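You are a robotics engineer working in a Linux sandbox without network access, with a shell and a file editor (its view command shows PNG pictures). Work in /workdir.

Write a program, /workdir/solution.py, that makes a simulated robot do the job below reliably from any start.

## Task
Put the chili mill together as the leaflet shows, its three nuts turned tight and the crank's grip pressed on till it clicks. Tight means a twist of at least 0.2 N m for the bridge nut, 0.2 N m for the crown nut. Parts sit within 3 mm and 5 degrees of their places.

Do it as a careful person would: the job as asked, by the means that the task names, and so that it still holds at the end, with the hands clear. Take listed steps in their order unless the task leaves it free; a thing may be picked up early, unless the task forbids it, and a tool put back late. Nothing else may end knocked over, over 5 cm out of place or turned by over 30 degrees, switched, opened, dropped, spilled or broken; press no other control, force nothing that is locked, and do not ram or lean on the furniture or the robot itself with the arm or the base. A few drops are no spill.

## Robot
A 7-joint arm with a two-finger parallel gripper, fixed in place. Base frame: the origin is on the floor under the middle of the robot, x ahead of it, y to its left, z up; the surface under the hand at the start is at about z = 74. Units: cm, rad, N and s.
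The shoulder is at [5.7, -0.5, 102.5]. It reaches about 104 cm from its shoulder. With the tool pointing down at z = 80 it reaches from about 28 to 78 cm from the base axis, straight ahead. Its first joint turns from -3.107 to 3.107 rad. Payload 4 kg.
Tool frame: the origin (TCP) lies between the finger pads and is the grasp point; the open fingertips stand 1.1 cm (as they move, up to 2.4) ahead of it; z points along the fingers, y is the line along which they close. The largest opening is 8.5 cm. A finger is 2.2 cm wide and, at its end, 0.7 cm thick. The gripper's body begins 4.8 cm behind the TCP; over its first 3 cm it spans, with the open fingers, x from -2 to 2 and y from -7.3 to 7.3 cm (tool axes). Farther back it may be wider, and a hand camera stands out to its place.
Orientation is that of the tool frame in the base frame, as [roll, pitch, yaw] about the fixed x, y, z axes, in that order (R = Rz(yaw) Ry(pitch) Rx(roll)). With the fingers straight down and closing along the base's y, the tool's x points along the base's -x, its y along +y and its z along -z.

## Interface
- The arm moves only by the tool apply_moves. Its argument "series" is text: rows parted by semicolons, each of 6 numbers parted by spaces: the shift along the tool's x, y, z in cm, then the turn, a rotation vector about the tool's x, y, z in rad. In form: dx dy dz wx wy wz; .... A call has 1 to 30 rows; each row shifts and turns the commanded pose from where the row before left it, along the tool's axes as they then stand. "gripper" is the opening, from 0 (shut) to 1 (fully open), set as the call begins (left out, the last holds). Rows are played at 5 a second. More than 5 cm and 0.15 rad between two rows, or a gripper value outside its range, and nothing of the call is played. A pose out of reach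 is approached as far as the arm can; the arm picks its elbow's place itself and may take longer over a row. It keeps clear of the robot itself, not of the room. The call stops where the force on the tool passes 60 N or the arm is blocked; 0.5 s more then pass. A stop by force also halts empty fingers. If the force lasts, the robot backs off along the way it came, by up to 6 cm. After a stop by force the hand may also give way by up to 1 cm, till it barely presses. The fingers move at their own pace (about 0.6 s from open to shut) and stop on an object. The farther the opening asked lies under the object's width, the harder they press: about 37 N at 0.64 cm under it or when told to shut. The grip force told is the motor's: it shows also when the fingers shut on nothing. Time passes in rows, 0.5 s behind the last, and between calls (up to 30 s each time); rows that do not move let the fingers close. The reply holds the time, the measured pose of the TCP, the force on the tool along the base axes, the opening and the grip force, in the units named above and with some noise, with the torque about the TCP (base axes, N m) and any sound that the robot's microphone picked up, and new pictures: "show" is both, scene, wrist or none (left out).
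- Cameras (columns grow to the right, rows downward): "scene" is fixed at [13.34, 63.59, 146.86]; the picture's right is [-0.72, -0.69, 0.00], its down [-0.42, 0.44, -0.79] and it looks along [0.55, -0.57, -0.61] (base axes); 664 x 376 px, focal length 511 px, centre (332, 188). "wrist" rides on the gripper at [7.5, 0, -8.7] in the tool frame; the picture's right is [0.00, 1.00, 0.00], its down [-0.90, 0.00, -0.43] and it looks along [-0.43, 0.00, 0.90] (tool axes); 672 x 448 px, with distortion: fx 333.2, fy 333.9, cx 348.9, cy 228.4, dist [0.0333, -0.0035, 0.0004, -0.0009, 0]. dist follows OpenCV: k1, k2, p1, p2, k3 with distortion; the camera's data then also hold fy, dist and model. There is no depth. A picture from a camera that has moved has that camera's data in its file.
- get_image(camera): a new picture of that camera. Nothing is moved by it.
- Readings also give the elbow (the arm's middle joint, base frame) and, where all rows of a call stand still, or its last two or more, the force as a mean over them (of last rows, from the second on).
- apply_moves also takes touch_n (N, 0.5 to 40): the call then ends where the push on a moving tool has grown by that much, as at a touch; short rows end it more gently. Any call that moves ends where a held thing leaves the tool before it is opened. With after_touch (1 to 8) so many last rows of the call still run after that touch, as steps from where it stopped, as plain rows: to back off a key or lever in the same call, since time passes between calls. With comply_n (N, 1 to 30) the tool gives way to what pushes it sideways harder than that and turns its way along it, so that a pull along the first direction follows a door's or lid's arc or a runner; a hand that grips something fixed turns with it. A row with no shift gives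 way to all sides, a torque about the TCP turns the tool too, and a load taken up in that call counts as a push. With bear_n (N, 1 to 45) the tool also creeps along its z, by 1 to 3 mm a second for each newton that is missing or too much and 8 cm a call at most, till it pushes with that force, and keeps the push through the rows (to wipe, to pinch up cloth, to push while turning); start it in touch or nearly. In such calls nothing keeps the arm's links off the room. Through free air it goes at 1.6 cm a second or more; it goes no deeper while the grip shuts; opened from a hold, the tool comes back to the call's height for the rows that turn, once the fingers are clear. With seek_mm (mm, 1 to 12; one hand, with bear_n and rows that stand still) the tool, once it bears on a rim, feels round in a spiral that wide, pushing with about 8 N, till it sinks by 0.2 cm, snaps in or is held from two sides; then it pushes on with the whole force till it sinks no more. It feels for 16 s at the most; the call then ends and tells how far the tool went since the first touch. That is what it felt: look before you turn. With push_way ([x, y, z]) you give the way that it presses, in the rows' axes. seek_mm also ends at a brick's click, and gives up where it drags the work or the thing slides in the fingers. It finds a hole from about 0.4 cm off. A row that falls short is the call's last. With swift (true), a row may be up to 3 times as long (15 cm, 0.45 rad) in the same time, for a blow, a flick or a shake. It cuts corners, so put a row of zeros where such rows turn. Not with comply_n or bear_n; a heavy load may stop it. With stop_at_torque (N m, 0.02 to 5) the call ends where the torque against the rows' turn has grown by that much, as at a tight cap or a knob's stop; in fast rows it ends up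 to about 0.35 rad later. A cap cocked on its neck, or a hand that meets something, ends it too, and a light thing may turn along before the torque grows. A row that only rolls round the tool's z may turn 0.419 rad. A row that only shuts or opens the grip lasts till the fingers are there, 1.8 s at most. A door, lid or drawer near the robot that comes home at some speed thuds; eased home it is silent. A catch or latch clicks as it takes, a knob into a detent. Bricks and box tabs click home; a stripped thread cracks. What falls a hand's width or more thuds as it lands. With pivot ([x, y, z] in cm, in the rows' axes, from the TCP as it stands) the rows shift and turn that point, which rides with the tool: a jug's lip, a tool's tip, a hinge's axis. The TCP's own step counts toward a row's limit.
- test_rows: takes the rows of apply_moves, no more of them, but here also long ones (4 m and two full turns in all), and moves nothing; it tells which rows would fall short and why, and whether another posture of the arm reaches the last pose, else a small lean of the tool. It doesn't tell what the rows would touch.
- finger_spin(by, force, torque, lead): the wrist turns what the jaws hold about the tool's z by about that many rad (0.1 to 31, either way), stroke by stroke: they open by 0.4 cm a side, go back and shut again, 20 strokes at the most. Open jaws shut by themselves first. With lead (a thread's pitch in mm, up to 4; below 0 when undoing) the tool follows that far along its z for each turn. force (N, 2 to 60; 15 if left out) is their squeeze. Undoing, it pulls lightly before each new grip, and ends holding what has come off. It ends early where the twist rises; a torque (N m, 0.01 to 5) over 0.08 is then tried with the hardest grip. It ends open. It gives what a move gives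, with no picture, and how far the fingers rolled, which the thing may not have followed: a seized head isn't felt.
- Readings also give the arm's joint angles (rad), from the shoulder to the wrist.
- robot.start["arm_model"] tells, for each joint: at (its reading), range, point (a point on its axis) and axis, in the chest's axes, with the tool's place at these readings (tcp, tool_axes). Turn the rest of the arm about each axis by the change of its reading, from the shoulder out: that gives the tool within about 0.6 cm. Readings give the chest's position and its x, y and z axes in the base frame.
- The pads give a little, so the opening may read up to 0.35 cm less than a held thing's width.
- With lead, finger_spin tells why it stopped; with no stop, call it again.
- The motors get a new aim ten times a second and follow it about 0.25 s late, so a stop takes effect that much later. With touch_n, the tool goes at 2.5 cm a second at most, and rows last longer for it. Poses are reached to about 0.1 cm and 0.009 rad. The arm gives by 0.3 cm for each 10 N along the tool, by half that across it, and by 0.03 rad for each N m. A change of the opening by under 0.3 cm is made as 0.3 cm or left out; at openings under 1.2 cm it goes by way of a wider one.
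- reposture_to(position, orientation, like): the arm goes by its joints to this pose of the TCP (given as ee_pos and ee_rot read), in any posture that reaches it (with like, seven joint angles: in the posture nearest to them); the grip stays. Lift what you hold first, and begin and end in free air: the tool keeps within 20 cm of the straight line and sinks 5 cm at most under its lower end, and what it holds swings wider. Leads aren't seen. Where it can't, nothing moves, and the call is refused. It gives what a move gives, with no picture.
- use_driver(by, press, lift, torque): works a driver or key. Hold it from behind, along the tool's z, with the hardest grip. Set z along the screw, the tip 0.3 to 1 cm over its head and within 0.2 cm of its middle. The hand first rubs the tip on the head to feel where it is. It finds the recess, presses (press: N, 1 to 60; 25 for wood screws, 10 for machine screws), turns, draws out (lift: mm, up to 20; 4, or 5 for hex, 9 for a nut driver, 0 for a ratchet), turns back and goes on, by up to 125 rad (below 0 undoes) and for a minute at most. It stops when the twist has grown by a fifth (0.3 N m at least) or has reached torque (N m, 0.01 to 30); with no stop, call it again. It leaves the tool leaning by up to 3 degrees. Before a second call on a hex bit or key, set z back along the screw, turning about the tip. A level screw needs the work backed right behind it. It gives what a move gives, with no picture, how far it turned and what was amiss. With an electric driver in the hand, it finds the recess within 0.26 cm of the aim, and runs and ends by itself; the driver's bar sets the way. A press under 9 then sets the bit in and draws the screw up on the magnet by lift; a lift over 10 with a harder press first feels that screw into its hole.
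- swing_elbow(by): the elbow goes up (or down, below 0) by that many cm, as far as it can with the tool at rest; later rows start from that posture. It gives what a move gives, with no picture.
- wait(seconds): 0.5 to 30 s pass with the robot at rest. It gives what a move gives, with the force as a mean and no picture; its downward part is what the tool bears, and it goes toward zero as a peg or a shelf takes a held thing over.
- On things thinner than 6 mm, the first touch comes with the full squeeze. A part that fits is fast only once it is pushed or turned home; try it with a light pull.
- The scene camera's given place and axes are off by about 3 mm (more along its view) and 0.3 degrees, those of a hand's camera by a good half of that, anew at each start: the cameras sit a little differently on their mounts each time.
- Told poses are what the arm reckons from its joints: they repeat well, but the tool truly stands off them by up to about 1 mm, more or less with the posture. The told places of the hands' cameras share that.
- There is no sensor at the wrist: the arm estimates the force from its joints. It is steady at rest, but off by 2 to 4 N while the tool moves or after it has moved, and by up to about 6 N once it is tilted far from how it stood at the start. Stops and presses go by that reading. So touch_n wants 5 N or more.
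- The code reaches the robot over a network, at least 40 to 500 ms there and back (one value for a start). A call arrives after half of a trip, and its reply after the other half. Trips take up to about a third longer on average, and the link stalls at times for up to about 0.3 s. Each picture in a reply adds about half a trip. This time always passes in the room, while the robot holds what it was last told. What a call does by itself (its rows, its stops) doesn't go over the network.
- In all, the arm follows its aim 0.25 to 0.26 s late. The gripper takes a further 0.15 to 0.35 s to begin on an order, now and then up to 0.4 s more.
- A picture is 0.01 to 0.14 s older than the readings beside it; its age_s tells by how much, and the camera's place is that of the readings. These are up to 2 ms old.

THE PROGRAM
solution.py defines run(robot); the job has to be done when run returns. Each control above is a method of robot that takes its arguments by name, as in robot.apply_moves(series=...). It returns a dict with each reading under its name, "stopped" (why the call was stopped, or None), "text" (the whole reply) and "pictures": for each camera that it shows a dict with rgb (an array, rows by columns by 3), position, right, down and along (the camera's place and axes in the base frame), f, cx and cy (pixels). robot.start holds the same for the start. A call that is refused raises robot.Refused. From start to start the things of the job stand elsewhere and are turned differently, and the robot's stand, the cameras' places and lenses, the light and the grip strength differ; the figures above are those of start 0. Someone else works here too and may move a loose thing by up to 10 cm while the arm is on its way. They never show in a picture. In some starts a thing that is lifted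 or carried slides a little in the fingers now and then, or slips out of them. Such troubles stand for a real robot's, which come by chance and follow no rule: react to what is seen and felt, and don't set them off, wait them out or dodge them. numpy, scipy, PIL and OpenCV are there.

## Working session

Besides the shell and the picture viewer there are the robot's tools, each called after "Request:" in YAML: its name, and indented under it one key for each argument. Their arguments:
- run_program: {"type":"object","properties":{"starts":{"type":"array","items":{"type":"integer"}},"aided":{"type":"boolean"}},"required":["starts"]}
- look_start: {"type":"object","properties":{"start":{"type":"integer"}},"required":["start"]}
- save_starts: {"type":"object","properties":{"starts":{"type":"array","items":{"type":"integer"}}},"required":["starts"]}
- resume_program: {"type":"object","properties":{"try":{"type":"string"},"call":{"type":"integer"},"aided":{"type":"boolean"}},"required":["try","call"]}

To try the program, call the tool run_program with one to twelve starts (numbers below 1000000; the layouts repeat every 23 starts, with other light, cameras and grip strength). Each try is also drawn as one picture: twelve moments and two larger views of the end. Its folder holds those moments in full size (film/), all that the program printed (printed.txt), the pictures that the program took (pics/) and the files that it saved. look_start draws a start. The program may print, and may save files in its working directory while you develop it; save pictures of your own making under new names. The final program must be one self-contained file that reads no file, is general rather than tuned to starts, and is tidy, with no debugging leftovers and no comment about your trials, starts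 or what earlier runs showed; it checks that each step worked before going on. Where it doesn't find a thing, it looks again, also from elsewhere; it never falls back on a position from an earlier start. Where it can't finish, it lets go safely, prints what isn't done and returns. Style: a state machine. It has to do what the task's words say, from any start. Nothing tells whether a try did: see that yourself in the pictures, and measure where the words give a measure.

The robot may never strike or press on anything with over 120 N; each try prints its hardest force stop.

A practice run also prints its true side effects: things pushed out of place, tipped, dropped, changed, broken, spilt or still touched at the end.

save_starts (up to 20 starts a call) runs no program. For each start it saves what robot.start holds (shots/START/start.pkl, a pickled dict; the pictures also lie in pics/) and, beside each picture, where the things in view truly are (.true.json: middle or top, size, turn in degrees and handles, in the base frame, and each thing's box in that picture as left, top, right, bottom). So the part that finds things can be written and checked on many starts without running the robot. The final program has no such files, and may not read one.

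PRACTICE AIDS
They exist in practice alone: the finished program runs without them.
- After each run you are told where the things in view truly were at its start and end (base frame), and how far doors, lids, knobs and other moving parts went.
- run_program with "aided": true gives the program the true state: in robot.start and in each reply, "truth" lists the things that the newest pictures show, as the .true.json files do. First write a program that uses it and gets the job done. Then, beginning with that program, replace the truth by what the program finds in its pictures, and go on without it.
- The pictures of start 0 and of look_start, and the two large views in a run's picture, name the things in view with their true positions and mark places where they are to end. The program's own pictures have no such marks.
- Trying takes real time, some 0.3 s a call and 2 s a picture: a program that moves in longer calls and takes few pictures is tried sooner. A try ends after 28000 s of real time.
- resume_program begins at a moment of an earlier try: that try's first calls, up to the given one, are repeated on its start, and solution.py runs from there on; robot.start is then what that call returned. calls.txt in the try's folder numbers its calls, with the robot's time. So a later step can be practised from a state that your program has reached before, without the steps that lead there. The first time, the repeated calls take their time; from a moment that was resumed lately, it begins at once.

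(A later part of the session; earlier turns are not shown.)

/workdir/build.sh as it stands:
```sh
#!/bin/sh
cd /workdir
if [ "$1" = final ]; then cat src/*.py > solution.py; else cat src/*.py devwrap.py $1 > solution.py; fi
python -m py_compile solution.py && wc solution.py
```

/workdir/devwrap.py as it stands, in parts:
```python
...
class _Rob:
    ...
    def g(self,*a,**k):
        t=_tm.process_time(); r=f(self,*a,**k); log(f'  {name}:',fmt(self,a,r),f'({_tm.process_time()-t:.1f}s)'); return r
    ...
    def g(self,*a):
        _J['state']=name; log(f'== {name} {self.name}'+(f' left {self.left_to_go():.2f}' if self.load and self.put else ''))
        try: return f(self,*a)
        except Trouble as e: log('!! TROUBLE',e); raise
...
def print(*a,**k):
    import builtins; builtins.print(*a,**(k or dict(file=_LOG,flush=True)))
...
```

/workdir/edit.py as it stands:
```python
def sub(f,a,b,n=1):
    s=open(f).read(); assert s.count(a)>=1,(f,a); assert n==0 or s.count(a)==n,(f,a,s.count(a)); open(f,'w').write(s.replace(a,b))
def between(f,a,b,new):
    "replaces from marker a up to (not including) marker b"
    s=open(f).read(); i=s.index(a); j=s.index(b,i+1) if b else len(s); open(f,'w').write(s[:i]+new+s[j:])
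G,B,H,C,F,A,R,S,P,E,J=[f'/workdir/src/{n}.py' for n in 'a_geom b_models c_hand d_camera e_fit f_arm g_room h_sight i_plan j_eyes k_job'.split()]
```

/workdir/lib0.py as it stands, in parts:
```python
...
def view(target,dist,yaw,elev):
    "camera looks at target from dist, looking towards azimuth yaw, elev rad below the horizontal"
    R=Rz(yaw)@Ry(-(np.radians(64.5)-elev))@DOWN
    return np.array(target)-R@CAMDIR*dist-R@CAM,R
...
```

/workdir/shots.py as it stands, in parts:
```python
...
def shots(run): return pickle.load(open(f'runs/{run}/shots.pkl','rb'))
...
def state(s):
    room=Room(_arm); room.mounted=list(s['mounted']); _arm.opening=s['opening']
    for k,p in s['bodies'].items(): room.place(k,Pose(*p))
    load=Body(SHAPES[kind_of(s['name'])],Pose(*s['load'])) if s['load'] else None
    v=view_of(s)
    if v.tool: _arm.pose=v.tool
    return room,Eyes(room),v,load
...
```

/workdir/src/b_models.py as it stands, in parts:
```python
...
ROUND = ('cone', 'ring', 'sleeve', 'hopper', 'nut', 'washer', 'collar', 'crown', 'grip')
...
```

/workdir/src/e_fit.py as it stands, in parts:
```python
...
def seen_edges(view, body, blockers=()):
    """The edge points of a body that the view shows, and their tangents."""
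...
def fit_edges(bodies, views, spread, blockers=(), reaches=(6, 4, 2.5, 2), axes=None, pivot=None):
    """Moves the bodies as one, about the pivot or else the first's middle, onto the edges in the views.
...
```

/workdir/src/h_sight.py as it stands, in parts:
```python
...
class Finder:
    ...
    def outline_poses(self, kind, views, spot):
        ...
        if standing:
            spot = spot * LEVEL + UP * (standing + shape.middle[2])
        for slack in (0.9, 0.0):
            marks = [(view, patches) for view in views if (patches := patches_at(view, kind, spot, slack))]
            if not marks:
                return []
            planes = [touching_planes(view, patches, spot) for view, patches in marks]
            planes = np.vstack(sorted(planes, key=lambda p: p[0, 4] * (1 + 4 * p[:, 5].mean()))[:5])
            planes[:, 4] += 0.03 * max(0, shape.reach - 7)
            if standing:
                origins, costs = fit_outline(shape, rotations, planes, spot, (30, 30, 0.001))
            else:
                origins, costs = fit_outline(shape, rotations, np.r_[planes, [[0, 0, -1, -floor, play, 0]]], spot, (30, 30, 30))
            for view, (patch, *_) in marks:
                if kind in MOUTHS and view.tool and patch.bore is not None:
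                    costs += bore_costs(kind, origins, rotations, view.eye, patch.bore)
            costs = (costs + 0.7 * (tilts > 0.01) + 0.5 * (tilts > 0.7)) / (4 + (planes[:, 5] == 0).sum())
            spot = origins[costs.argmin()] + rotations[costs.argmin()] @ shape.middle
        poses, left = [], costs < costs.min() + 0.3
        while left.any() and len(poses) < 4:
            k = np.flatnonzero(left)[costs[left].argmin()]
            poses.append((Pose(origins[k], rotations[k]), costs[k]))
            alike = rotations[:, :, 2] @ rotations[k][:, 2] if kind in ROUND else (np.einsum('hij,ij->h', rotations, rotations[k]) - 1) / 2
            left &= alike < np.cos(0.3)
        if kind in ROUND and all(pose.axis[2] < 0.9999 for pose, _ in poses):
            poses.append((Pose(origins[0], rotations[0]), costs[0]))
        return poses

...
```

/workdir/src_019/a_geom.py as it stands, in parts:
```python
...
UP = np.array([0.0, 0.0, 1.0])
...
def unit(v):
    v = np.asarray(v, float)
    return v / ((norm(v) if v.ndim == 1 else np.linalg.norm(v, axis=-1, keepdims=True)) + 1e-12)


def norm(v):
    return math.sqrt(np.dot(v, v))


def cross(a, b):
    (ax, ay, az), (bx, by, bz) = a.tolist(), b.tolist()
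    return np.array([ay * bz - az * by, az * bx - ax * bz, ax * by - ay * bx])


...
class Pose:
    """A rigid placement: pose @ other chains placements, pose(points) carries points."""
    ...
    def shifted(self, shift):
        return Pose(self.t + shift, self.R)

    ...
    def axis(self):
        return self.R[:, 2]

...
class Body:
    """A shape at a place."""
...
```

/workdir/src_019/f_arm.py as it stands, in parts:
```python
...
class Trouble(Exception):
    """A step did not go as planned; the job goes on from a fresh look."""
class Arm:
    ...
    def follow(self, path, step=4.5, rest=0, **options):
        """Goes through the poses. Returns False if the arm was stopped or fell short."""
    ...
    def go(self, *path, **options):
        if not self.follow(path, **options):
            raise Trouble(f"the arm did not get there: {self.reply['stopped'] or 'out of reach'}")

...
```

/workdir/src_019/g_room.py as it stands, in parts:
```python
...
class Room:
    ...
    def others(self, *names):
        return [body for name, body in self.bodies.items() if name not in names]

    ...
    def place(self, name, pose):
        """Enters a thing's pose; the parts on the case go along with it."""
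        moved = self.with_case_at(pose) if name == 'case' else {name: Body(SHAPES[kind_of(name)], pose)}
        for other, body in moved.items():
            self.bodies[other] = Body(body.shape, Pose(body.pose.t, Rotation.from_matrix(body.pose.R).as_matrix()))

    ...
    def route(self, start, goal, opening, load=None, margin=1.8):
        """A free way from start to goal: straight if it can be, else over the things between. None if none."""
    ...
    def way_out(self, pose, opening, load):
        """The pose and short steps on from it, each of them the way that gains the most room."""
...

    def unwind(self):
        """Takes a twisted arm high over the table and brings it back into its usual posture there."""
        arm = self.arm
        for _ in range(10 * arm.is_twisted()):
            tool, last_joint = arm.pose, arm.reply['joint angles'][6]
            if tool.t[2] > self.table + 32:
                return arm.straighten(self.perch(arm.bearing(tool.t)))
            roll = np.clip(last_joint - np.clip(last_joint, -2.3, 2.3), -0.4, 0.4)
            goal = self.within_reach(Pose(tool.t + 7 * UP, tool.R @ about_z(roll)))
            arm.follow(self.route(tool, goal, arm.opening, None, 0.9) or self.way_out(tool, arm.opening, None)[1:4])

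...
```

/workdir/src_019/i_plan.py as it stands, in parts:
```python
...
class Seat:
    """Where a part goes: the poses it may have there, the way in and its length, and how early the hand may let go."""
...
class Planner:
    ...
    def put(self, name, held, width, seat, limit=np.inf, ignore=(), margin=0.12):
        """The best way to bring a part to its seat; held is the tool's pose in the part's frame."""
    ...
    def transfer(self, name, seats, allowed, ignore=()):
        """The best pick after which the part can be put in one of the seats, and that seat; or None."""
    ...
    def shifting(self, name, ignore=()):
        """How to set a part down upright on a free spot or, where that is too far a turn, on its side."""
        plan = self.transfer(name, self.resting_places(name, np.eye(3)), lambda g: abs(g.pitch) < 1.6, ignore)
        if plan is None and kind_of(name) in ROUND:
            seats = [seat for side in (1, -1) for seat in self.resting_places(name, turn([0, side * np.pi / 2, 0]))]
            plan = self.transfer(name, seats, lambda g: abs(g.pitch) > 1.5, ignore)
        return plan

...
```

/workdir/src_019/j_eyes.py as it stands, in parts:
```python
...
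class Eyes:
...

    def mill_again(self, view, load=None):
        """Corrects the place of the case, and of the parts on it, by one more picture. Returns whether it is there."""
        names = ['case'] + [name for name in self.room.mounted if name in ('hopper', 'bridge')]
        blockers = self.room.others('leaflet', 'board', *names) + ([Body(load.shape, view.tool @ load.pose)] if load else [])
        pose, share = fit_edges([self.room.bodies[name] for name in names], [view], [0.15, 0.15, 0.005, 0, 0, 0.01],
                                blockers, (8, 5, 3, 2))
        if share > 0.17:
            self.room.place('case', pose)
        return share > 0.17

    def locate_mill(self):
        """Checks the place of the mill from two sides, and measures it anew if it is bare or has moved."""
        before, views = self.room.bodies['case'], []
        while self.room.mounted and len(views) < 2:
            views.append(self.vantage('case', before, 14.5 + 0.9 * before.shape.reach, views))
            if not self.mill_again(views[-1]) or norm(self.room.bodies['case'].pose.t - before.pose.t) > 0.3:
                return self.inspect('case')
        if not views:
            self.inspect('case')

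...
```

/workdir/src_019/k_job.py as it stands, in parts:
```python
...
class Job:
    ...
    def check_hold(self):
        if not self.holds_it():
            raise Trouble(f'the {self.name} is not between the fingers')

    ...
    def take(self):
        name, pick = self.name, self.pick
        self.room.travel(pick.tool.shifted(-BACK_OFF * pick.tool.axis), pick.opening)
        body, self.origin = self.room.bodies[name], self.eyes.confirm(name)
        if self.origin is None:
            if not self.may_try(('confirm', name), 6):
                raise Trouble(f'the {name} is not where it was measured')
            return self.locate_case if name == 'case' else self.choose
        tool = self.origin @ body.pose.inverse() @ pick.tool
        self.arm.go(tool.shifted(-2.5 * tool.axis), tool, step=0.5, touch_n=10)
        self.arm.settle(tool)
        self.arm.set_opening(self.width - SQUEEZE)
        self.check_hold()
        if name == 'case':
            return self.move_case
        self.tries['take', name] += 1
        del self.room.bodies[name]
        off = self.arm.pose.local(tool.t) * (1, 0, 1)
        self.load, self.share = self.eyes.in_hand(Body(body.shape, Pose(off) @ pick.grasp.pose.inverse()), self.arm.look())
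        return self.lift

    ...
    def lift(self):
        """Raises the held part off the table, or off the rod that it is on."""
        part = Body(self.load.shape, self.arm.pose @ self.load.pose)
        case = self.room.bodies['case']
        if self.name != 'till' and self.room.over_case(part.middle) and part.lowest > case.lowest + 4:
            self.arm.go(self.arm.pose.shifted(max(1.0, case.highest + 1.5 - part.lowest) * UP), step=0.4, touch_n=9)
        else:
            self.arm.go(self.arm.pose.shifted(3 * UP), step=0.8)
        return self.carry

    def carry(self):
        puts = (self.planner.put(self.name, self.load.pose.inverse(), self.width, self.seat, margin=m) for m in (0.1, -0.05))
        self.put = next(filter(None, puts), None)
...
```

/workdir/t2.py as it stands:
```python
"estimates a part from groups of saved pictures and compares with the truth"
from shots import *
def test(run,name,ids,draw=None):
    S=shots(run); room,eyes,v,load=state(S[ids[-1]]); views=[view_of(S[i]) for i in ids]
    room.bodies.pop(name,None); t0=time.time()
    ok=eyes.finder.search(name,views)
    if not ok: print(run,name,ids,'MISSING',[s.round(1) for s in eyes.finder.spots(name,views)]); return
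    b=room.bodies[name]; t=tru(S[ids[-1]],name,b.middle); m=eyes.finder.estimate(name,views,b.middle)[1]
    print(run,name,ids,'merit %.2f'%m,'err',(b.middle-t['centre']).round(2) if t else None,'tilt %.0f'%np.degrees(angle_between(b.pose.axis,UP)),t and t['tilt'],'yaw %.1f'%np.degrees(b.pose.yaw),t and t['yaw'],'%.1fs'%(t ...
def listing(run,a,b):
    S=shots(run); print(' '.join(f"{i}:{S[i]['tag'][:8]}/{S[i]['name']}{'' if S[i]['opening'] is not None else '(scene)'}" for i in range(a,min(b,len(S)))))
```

View /workdir/v/a.png

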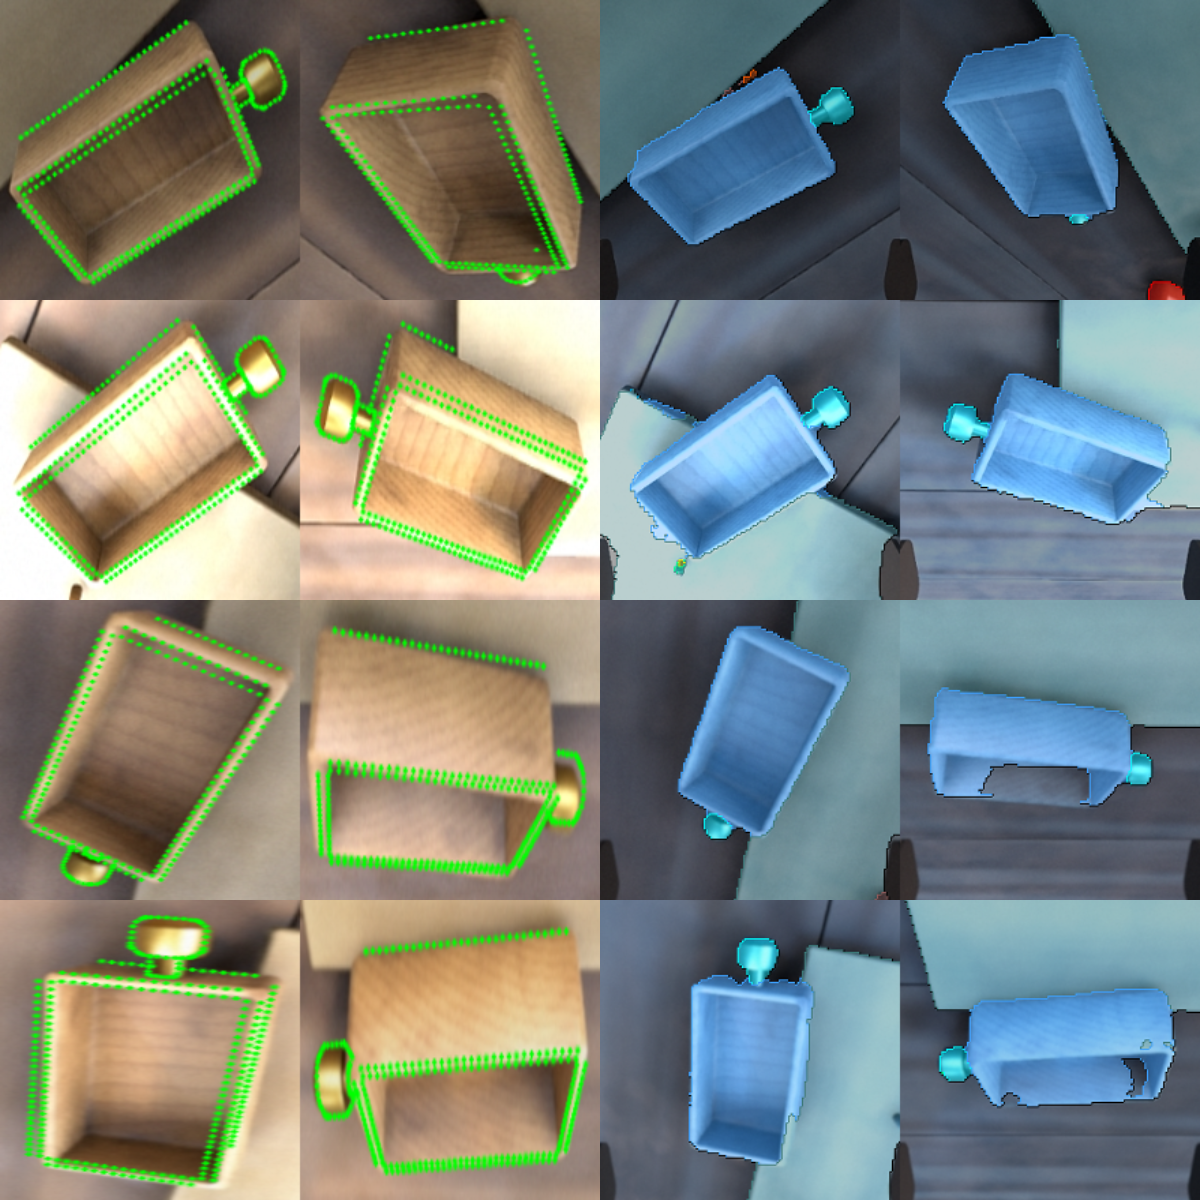

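```bash
cd /workdir; export OPENBLAS_NUM_THREADS=1; python - <<'E'
from edit import *
sub(S,"planes[:, 4] += 0.03 * max(0, shape.reach - 7)","planes[:, 4] += 0.02 * max(0, shape.reach - 3.5)")
sub(S,"""        if kind in ROUND and all(pose.axis[2] < 0.9999 for pose, _ in poses):
            poses.append((Pose(origins[0], rotations[0]), costs[0]))
""","""        if all(pose.axis[2] < 0.9999 for pose, _ in poses):
            k = np.where(tilts < 0.01, costs, np.inf).argmin()
            poses.append((Pose(origins[k], rotations[k]), costs[k]))
""")
# mill_again: too little of the mill in view is no evidence against it
between(E,"    def mill_again(","    def locate_mill(",'''    def mill_again(self, view, load=None):
        """Corrects the place of the case, and of the parts on it, by one more picture.

        Returns False if the picture shows that place, but not the mill there.
        """
        names = ['case'] + [name for name in self.room.mounted if name in ('hopper', 'bridge')]
        bodies = [self.room.bodies[name] for name in names]
        blockers = self.room.others('leaflet', 'board', *names) + ([Body(load.shape, view.tool @ load.pose)] if load else [])
        if sum(len(seen_edges(view, body, blockers)[0]) for body in bodies) < 60:
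            return True
        pose, share = fit_edges(bodies, [view], [0.15, 0.15, 0.005, 0, 0, 0.01], blockers, (8, 5, 3, 2))
        if share > 0.17:
            self.room.place('case', pose)
        return share > 0.17

''')
# heading of a part laid on its side
sub(P,'''        """How to set a part down upright on a free spot or, where that is too far a turn, on its side."""''',
'''        """How to set a part down upright on a free spot or, where that is too far a turn, on its side.

        On its side it is best left with its top toward the arm, since the hand has to come from that end.
        """''')
sub(P,"""            plan = self.transfer(name, seats, lambda g: abs(g.pitch) > 1.5, ignore)
""","""            facing = [Seat([pose for pose in seat.poses if pose.axis @ unit(pose.t - self.arm.shoulder) < -0.15], early=seat.early)
                      for seat in seats]
            plans = (self.transfer(name, some, lambda g: abs(g.pitch) > 1.5, ignore) for some in (facing, seats))
            plan = next(filter(None, plans), None)
""")
# unwinding with a load
sub(R,"    def unwind(self):","    def unwind(self, load=None):")
sub(R,"arm.follow(self.route(tool, goal, arm.opening, None, 0.9) or self.way_out(tool, arm.opening, None)[1:4])","arm.follow(self.route(tool, goal, arm.opening, load, 0.9) or self.way_out(tool, arm.opening, load)[1:4])")
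sub(J,"""            self.arm.go(self.arm.pose.shifted(3 * UP), step=0.8)
        return self.carry
""","""            self.arm.go(self.arm.pose.shifted(3 * UP), step=0.8)
        if self.rescuing:
            self.room.unwind(self.load)
        return self.carry
""")
sub(J,"""        self.check_hold()
        if 'sank' in reply['text']:
            return True
""","""        self.check_hold()
        if norm(cross(self.put.pose.t - (self.arm.pose @ self.load.pose).t, self.seat.way)) > 0.7:
            raise Trouble(f'the {self.name} has slid off beside its seat')
        if 'sank' in reply['text']:
            return True
""")
E
python - <<'E'
from t3 import *
import re
# edges in view at the align pictures
for run in ('019_start140','019_start142','019_start132','019_start143'):
    S=shots(run); out=[]
    for i,s in enumerate(S):
        if s['tag']=='align' and s['load']:
            room,eyes,v,load=state(s); names=['case']+[n for n in room.mounted if n in('hopper','bridge')]; bodies=[room.bodies[n] for n in names]
            bl=room.others('leaflet','board',*names)+[Body(load.shape,v.tool@load.pose)]
            out.append(f"{s['name'][:5]} {sum(len(seen_edges(v,b,bl)[0]) for b in bodies)}/{fit_edges(bodies,[v],[0.15,0.15,0.005,0,0,0.01],bl,(8,5,3,2))[1]:.2f}")
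    print(run,' '.join(out))
E
grep -h "seek_mm" runs/01[89]_*/log.txt | grep -o "first touch: \[[^]]*\]" | sed 's/.*\[//; s/\]//' | awk -F, '{printf "%.1f\n", sqrt($1*$1+$2*$2)}' | sort | uniq -c | tr '\n' ';'; time python bench.py v/b1.pkl '018_*' '019_*' | sed 's/np.float64//g'
```

```text
019_start140 till 70/0.42 cone 337/0.65 ring 245/0.54 sleev 511/0.57 hoppe 160/0.49 bridg 143/0.67 first 1045/0.47 secon 1021/0.49 washe 665/0.45 colla 600/0.46 crank 432/0.45 crown 681/0.43 grip 0/0.00 grip 73/0.54 grip 49/0.50
019_start142 till 41/0.48 cone 461/0.55 cone 507/0.58 ring 392/0.56 sleev 576/0.57 hoppe 155/0.52 hoppe 151/0.50 bridg 277/0.64 first 707/0.69 secon 755/0.52 secon 710/0.53 washe 683/0.58 colla 679/0.60 crank 489/0.57 crown 560/0.58 grip 0/0.00 grip 339/0.57 grip 607/0.56
019_start132 till 178/0.43 cone 348/0.65 ring 299/0.58 sleev 535/0.50 hoppe 156/0.54 bridg 295/0.62 first 946/0.45 secon 1039/0.50 washe 871/0.52 colla 648/0.50 crank 460/0.51 crown 565/0.60 grip 100/0.48
019_start143 cone 9/0.33 till 32/0.39 cone 342/0.40 ring 283/0.42 sleev 595/0.39 hoppe 206/0.39 bridg 431/0.46 bridg 534/0.49 first 1077/0.39 secon 806/0.52 washe 726/0.51 colla 786/0.52 crank 627/0.54 crown 633/0.48 grip 171/0.36
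     39 0.0;     60 0.1;     29 0.2;     13 0.3;      2 0.4;      1 0.5;      2 0.6;      1 1.1;1 views 338 bad 88 good merits [0.96 1.13 1.22 1.46]
2 views 338 bad 4 good merits [0.87 1.03 1.19 1.43]
     018_start135 ring [27, 28] merit 0.67 err 8.46 tilt err 0 of 0
     019_start146 second nut [80, 81] merit 0.00 err 9.00 tilt err 99 of 180
     019_start146 second nut [95, 96] merit 0.00 err 9.00 tilt err 99 of 180
     019_start160 hopper [40, 41] merit 0.00 err 9.00 tilt err 99 of 0
     low: [('start117', 'second nut', (0.87)), ('start146', 'second nut', (0.91))]
3 views 34 bad 3 good merits [0.11 0.26 0.98 1.17]
     018_start135 ring [27, 28, 29] merit 0.00 err 9.00 tilt err 99 of 0
     019_start146 second nut [80, 81, 82] merit 0.00 err 9.00 tilt err 99 of 180
     019_start146 second nut [95, 96, 97] merit 0.00 err 9.00 tilt err 99 of 0
     low: [('start117', 'second nut', (0.36)), ('start150', 'till', (0.85)), ('start160', 'hopper', (0.11))]
real	1m45.914s
user	3m26.582s
sys	0m0.965s
```

```bash
cd /workdir; python - <<'E'
from edit import *
sub(E,"for body in bodies) < 60:","for body in bodies) < 20:")
E
cat labels2.py; cat train.py | head -70; ls train | wc -l; du -sh train; df -h /workdir | tail -1
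```

```text
"labels for the pictures of job runs: python labels2.py PART NPARTS 'runs/01[567]_*'"
from labels import *
import collections
def view_of(s):
    p=dict(s['pic']); p['rgb']=cv2.imdecode(p['rgb'],-1)
    return View(p,s['opening'],Pose(*s['corr']) if s['opening'] is not None else None)
def cam_of(s):
    p=dict(s['pic']); p['rgb']=np.zeros((448,672,3),np.uint8) if s['opening'] is not None else np.zeros((376,664,3),np.uint8)
    v=View(p,s['opening'],Pose(*s['corr']) if s['opening'] is not None else None); v.rgb=None; return v
def same(a,b,k):
    return norm(np.subtract(a['centre'],b['centre']))<0.16 and abs(a['tilt']-b['tilt'])<3 and (k in ROUND and a['tilt']%180<2 or abs(wrap(np.radians(a['yaw']-b['yaw'])))<0.04)
def episodes(S):
    E=[]
    for i,s in enumerate(S):
        for t in s['truth'] or []:
            k=NAMES.get(t['name'])
            if not k: continue
            e=next((e for e in E[::-1] if e['k']==k and same(e['t'],t,k)),None)
            if e is None: e=dict(k=k,t=t,idx=[]); E.append(e)
            e['idx'].append(i)
    return E
def solve(e,S,C,view):
    k,t=e['k'],e['t']; sh=SHAPES[k]; mid=np.array(MID[k],float); c=np.array(t['centre'],float); tilt=np.radians(t['tilt']); R0=about_z(np.radians(t['yaw']))
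    at=lambda R:Pose(c,R)@Pose(-mid)
    if k=='leaflet': return at(R0),1
    bel=[]
    for i in sorted(set(e['idx']+[min(j+1,len(S)-1) for j in e['idx']])):
        s=S[i]; ps=[Pose(*p) for n,p in s['bodies'].items() if kind_of(n)==k]
        if C[i].tool and s['name'] and kind_of(s['name'])==k:
            for q in (s['load'],s.get('held'),S[min(i+1,len(S)-1)]['load']):
                if q and i in e['idx']: ps.append(C[i].tool@Pose(*q))
        for p in ps:
            if abs(np.linalg.det(p.R)-1)>1e-3 or not np.isfinite(p.R).all(): continue
            for p in [p]+([p@Pose(mid,HAND_DOWN)@Pose(-mid)] if k in EITHER_WAY_UP else []):
                if norm(p(mid)-c)<0.6 and abs(angle_between(p.axis,UP)-tilt)<0.09 and all(norm(p.step_from(b)[3:])>0.03 for b in bel): bel.append(p)
    use=[i for i in e['idx'] if C[i].tool and C[i].frames(c[None])[0]]; use.sort(key=lambda i:norm(C[i].eye-c)); use=use[:3]
    if k=='board':
        good=[p for p in bel if norm(p(mid)-c)<0.3]; return (good[-1] if good else at(R0)),1
    if k in ROUND and t['tilt']%180<1: return at(turn([tilt,0,0])),1
    V=[view(i) for i in use]
    if not V: return (at(bel[-1].R),1) if bel else (at(R0),1) if t['tilt']==0 else (at(R0),0)
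    fit=lambda R,reaches,V=V:fit_edges([Body(sh,at(R))],V,[.04,.04,.04]+[0.02*(t['tilt']>0)]*2+[0.02],reaches=reaches)
    best=max([fit(p.R,(4,3,2)) for p in bel[-3:]]+([fit(R0,(4,3,2))] if t['tilt']==0 else []),key=lambda f:f[1],default=(None,0))
    if best[1]<0.3 and t['tilt']>0:
        Rs=[]
        for a in np.radians(np.arange(0,360,10 if t['tilt']>15 else 45)):
            R=turn(tilt*about_z(a)[:,0])
            if k not in ROUND:
                ps=np.radians(np.arange(0,360,1.)); x=np.array([R@about_z(p)[:,0] for p in ps]); d=np.abs(wrap(np.arctan2(x[:,1],x[:,0])-np.radians(t['yaw'])))+0.02/np.maximum(np.hypot(x[:,0],x[:,1]),1e-3); R=R@about_z(ps[d.argmin()])
            Rs.append(R)
        f=sorted([fit(R,(5,),V[:2]) for R in Rs],key=lambda f:-f[1])[:5]
        best=max([best]+[fit(p.R,(4,3,2)) for p,_ in f],key=lambda f:f[1])
    return best[0] or at(R0),best[1]+0.12*bool(bel)+(t['tilt']==0)
KEEP={'015':dict(survey=.06,locate_case=.06,plan_mounting=.4,take=.5),'016':dict(survey=.2,locate_case=.3,plan_mounting=.5,take=.7),'017':dict(survey=.6,plan_mounting=.5,take=.7)}
def do(run):
    S=pickle.load(open(f'runs/{run}/shots.pkl','rb')); rng=np.random.default_rng(0); keep=KEEP.get(run[:3],dict(survey=.15,locate_case=.2,plan_mounting=.3,take=.4,align=.5))
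    good=[s for s in S if norm(s['corr'][0])>0]
    for s in S: s['corr']=good[0]['corr']
    C=[cam_of(s) for s in S]; view=functools.lru_cache(40)(lambda i:view_of(S[i])); E=episodes(S); out=[]; bad=[]
    for i,s in enumerate(S):
        if rng.random()>keep.get(s['tag'],1) or not s['truth']: continue
        poses={}; unsure=[]; listed=collections.Counter(e['k'] for e in E if i in e['idx'])
        for e in E:
            between=e['idx'][0]<i<e['idx'][-1] and listed[e['k']]<1+(e['k']=='nut')
            if i in e['idx'] or between or e['k'] in('board','leaflet','case') and not listed[e['k']] and e['k'] not in poses:
                if 'sol' not in e:
                    e['sol']=solve(e,S,C,view)
                    if e['sol'][1]<0.22: bad.append(f"{e['k']}t{e['t']['tilt']}s{e['sol'][1]:.2f}")
                key=e['k'] if e['k']!='nut' else 'nutA' if 'nutA' not in poses else 'nutB'
                poses[key]=e['sol'][0]
                if e['sol'][1]<0.22: unsure.append(e)
        if 'board' not in poses: continue
        v=view_of(s); L=label(v,dict(sorted(poses.items(),key=lambda kv:kv[0]!='board')),s['q'])
        for e in unsure:
            c=np.array(e['t']['centre']); cv2.circle(L,tuple(v.project(c).astype(int).tolist()),int(v.focal[0]*(SHAPES[e['k']].reach+0.3)/max(v.camera.local(c)[2],3)),IGN,-1)
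        out.append((s['pic']['rgb'],cv2.imencode('.png',L)[1],s['tag']))
    pickle.dump(out,open(f'train/{run}.pkl','wb')); print(run,len(out),' '.join(bad),flush=True)
if __name__=='__main__':
    runs=sorted((os.path.basename(r) for r in glob.glob(sys.argv[3])),reverse=True)
    for r in runs[int(sys.argv[1])::int(sys.argv[2])]:
        if not os.path.exists(f'train/{r}.pkl'): do(r)
"usage: train.py out.npz steps lr [init.npz]"
import numpy as np,cv2,pickle,glob,sys,time,os
from scipy.linalg.blas import sgemm
cv2.setNumThreads(1); rng=np.random.default_rng(); f32=np.float32
NC=21; S=192; B=8
SPEC=[(12,16),(16,28),(28,28),(28,36),(36,36),(36,36),(36,36),(36,36),(36,36),(36,36),(36,28),(28,16),(16,20)]
def offs(w): return [(i-1)*w+(j-1) for i in range(3) for j in range(3)]
def border(Y): Y[:,0]=0;Y[:,-1]=0;Y[:,:,0]=0;Y[:,:,-1]=0; return Y
def conv(X,W,b=None):
    n,h,w,c=X.shape; Y=np.empty((n,h,w,W.shape[2]),f32); Y[:]=0 if b is None else b
    x=X.reshape(-1,c); y=Y.reshape(-1,W.shape[2]); m=w+1; O=offs(w)
    for a in range(m,len(x)-m,4096):
        e=min(a+4096,len(x)-m)
        for k,o in enumerate(O): sgemm(1.,W[k].T,x[a+o:e+o].T,1.,y[a:e].T,overwrite_c=1)
    return border(Y)
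def wgrad(X,D):
    n,h,w,c=X.shape; x=X.reshape(-1,c); d=D.reshape(-1,D.shape[3]); m=w+1; G=np.zeros((9,c,d.shape[1]),f32); O=offs(w)
    for a in range(m,len(x)-m,1024):
        e=min(a+1024,len(x)-m)
        for k,o in enumerate(O): G[k]+=x[a+o:e+o].T@d[a:e]
    return G,np.ones(len(d),f32)@d
def pool(X,k=0.25):
    n,h,w,c=X.shape; Y=np.zeros((n,h//2+1,w//2+1,c),f32); I=X[:,1:-1,1:-1]; t=I[:,::2]+I[:,1::2]; Y[:,1:-1,1:-1]=(t[:,:,::2]+t[:,:,1::2])*f32(k); return Y
def upadd(X,Z,k=1):
    Y=Z.copy(); I=X[:,1:-1,1:-1]*f32(k)
    for i in (1,2):
        for j in (1,2): Y[:,i:-1:2,j:-1:2]+=I
    return Y
def forward(P,X):
    I=[];A=[]
    def c(x):
        i=len(I); I.append(x); y=conv(x,P[2*i],P[2*i+1]); np.maximum(y,0,out=y); A.append(y); return y
    e1=c(X); e2=c(c(pool(e1))); e3=c(c(pool(e2))); e4=c(c(pool(e3))); e5=c(c(pool(e4)))
    d=c(upadd(c(upadd(c(upadd(c(upadd(e5,e4)),e3)),e2)),e1))
    return d.reshape(-1,d.shape[3])@P[-2]+P[-1],I,A
def backward(P,I,A,dl):
    G=[None]*len(P); G[-2]=A[-1].reshape(len(dl),-1).T@dl; G[-1]=np.ones(len(dl),f32)@dl
    def b(i,d):
        d*=A[i]>0; G[2*i],G[2*i+1]=wgrad(I[i],d)
        if i: return conv(d,np.ascontiguousarray(P[2*i][::-1].transpose(0,2,1)))
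    s1=b(12,(dl@P[-2].T).reshape(A[-1].shape)); s2=b(11,pool(s1,1)); s3=b(10,pool(s2,1)); s4=b(9,pool(s3,1))
    d=b(7,b(8,pool(s4,1))); d=b(5,b(6,upadd(d,s4,.25))); d=b(3,b(4,upadd(d,s3,.25))); d=b(1,b(2,upadd(d,s2,.25))); b(0,upadd(d,s1,.25))
    return G
def prep(rgb,mean):
    x=np.log(rgb+f32(12))-f32(np.log(mean+12)); x=x@(np.eye(3)*4-0.85).astype(f32); h,w=x.shape[:2]
    return x.reshape(h//2,2,w//2,2,3).transpose(0,2,1,3,4).reshape(h//2,w//2,12)
def load(files,share=0.3):
    items=[]
    for f in files: items+=[x for x in pickle.load(open(f,'rb')) if rng.random()<share*(1.4 if '017_' in f else 1)]
    name=f'/tmp/train{os.getpid()}.bin'; M=np.memmap(name,np.uint8,'w+',shape=(len(items),448,672,4)); os.unlink(name); D=[]; spots=[[] for _ in range(NC)]
    for i,(a,b,tag) in enumerate(items):
        a=cv2.imdecode(a,-1); b=cv2.imdecode(b,-1); a=a[:448,:672]; b=b[:448,:672]; h,w=b.shape; M[i,:h,:w,:3]=a; M[i,:h,:w,3]=b; D.append((np.asarray(M[i,:h,:w]),float(a.mean()),tag))
        sub=b[::2,::2]
        for c in np.unique(sub):
            if c<NC:
                y,x=np.nonzero(sub==c)
                if len(y)>3:
                    for k in rng.integers(len(y),size=int(np.clip(len(y)**.5/4,1,8))): spots[c].append((i,2*x[k],2*y[k]))
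    return D,spots
CP=np.array([5,1.5,1.5,1,1,1,1.5,1.2,.7,2,1.5,1.5,1,1,2,1,1.2,2,1.2,1.5,1.]); CP/=CP.sum()
def crop(D,spots,c,jit=50):
    i,x,y=spots[c][rng.integers(len(spots[c]))]; im,mean,tag=D[i]
    s=np.exp(rng.normal(0.03,0.2)); a=rng.uniform(0,2*np.pi) if rng.random()<.5 else rng.normal(0,.1)
    A=s*np.array([[np.cos(a),-np.sin(a)],[np.sin(a),np.cos(a)]])@np.diag([rng.choice([-1,1]),1])
    M=np.c_[A,S/2+rng.uniform(-jit,jit,2)-A@[x,y]]
    w=cv2.warpAffine(im,M,(S,S),flags=cv2.INTER_LINEAR,borderMode=cv2.BORDER_REFLECT); n=cv2.warpAffine(im,M,(S,S),flags=cv2.INTER_NEAREST,borderMode=cv2.BORDER_CONSTANT,borderValue=(255,)*4)
    out=cv2.warpAffine(np.ones(im.shape[:2],np.uint8),M,(S,S),flags=cv2.INTER_NEAREST)==0; w[out]=mean
    return w[...,:3].astype(f32),n[...,3].copy(),mean
def sample(D,spots):
    x,l,mean=crop(D,spots,rng.choice(NC,p=CP))
59
1.4G	train
/dev/vda        252G   14G   68G  17% /
```

```bash
cd /workdir; export OPENBLAS_NUM_THREADS=1; python names.py; ./build.sh; rm -rf src_020; cp -r src src_020; sed -n 70,140p train.py | grep -n "glob\|load(" ; (nohup sh -c "python labels2.py 0 1 'runs/01[89]_*' > labels18.log 2>&1; python train.py net4.npz 40000 0.0007 net3.npz > train4.log 2>&1" >/dev/null 2>&1 &)
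```

```text
undefined set()
no attr {'CELL', 'SIGHT'}
unused set()
  3314  15216 236233 solution.py
23:    D,spots=load(sorted(glob.glob('train/*.pkl'))); print(len(D),flush=True)
27:    if len(sys.argv)>4: z=np.load(sys.argv[4]); P=[z[f'arr_{i}'] for i in range(len(P))]
30:        if t%2500==0 and t<steps-500: del D,spots; D,spots=load(sorted(glob.glob('train/*.pkl')))
```

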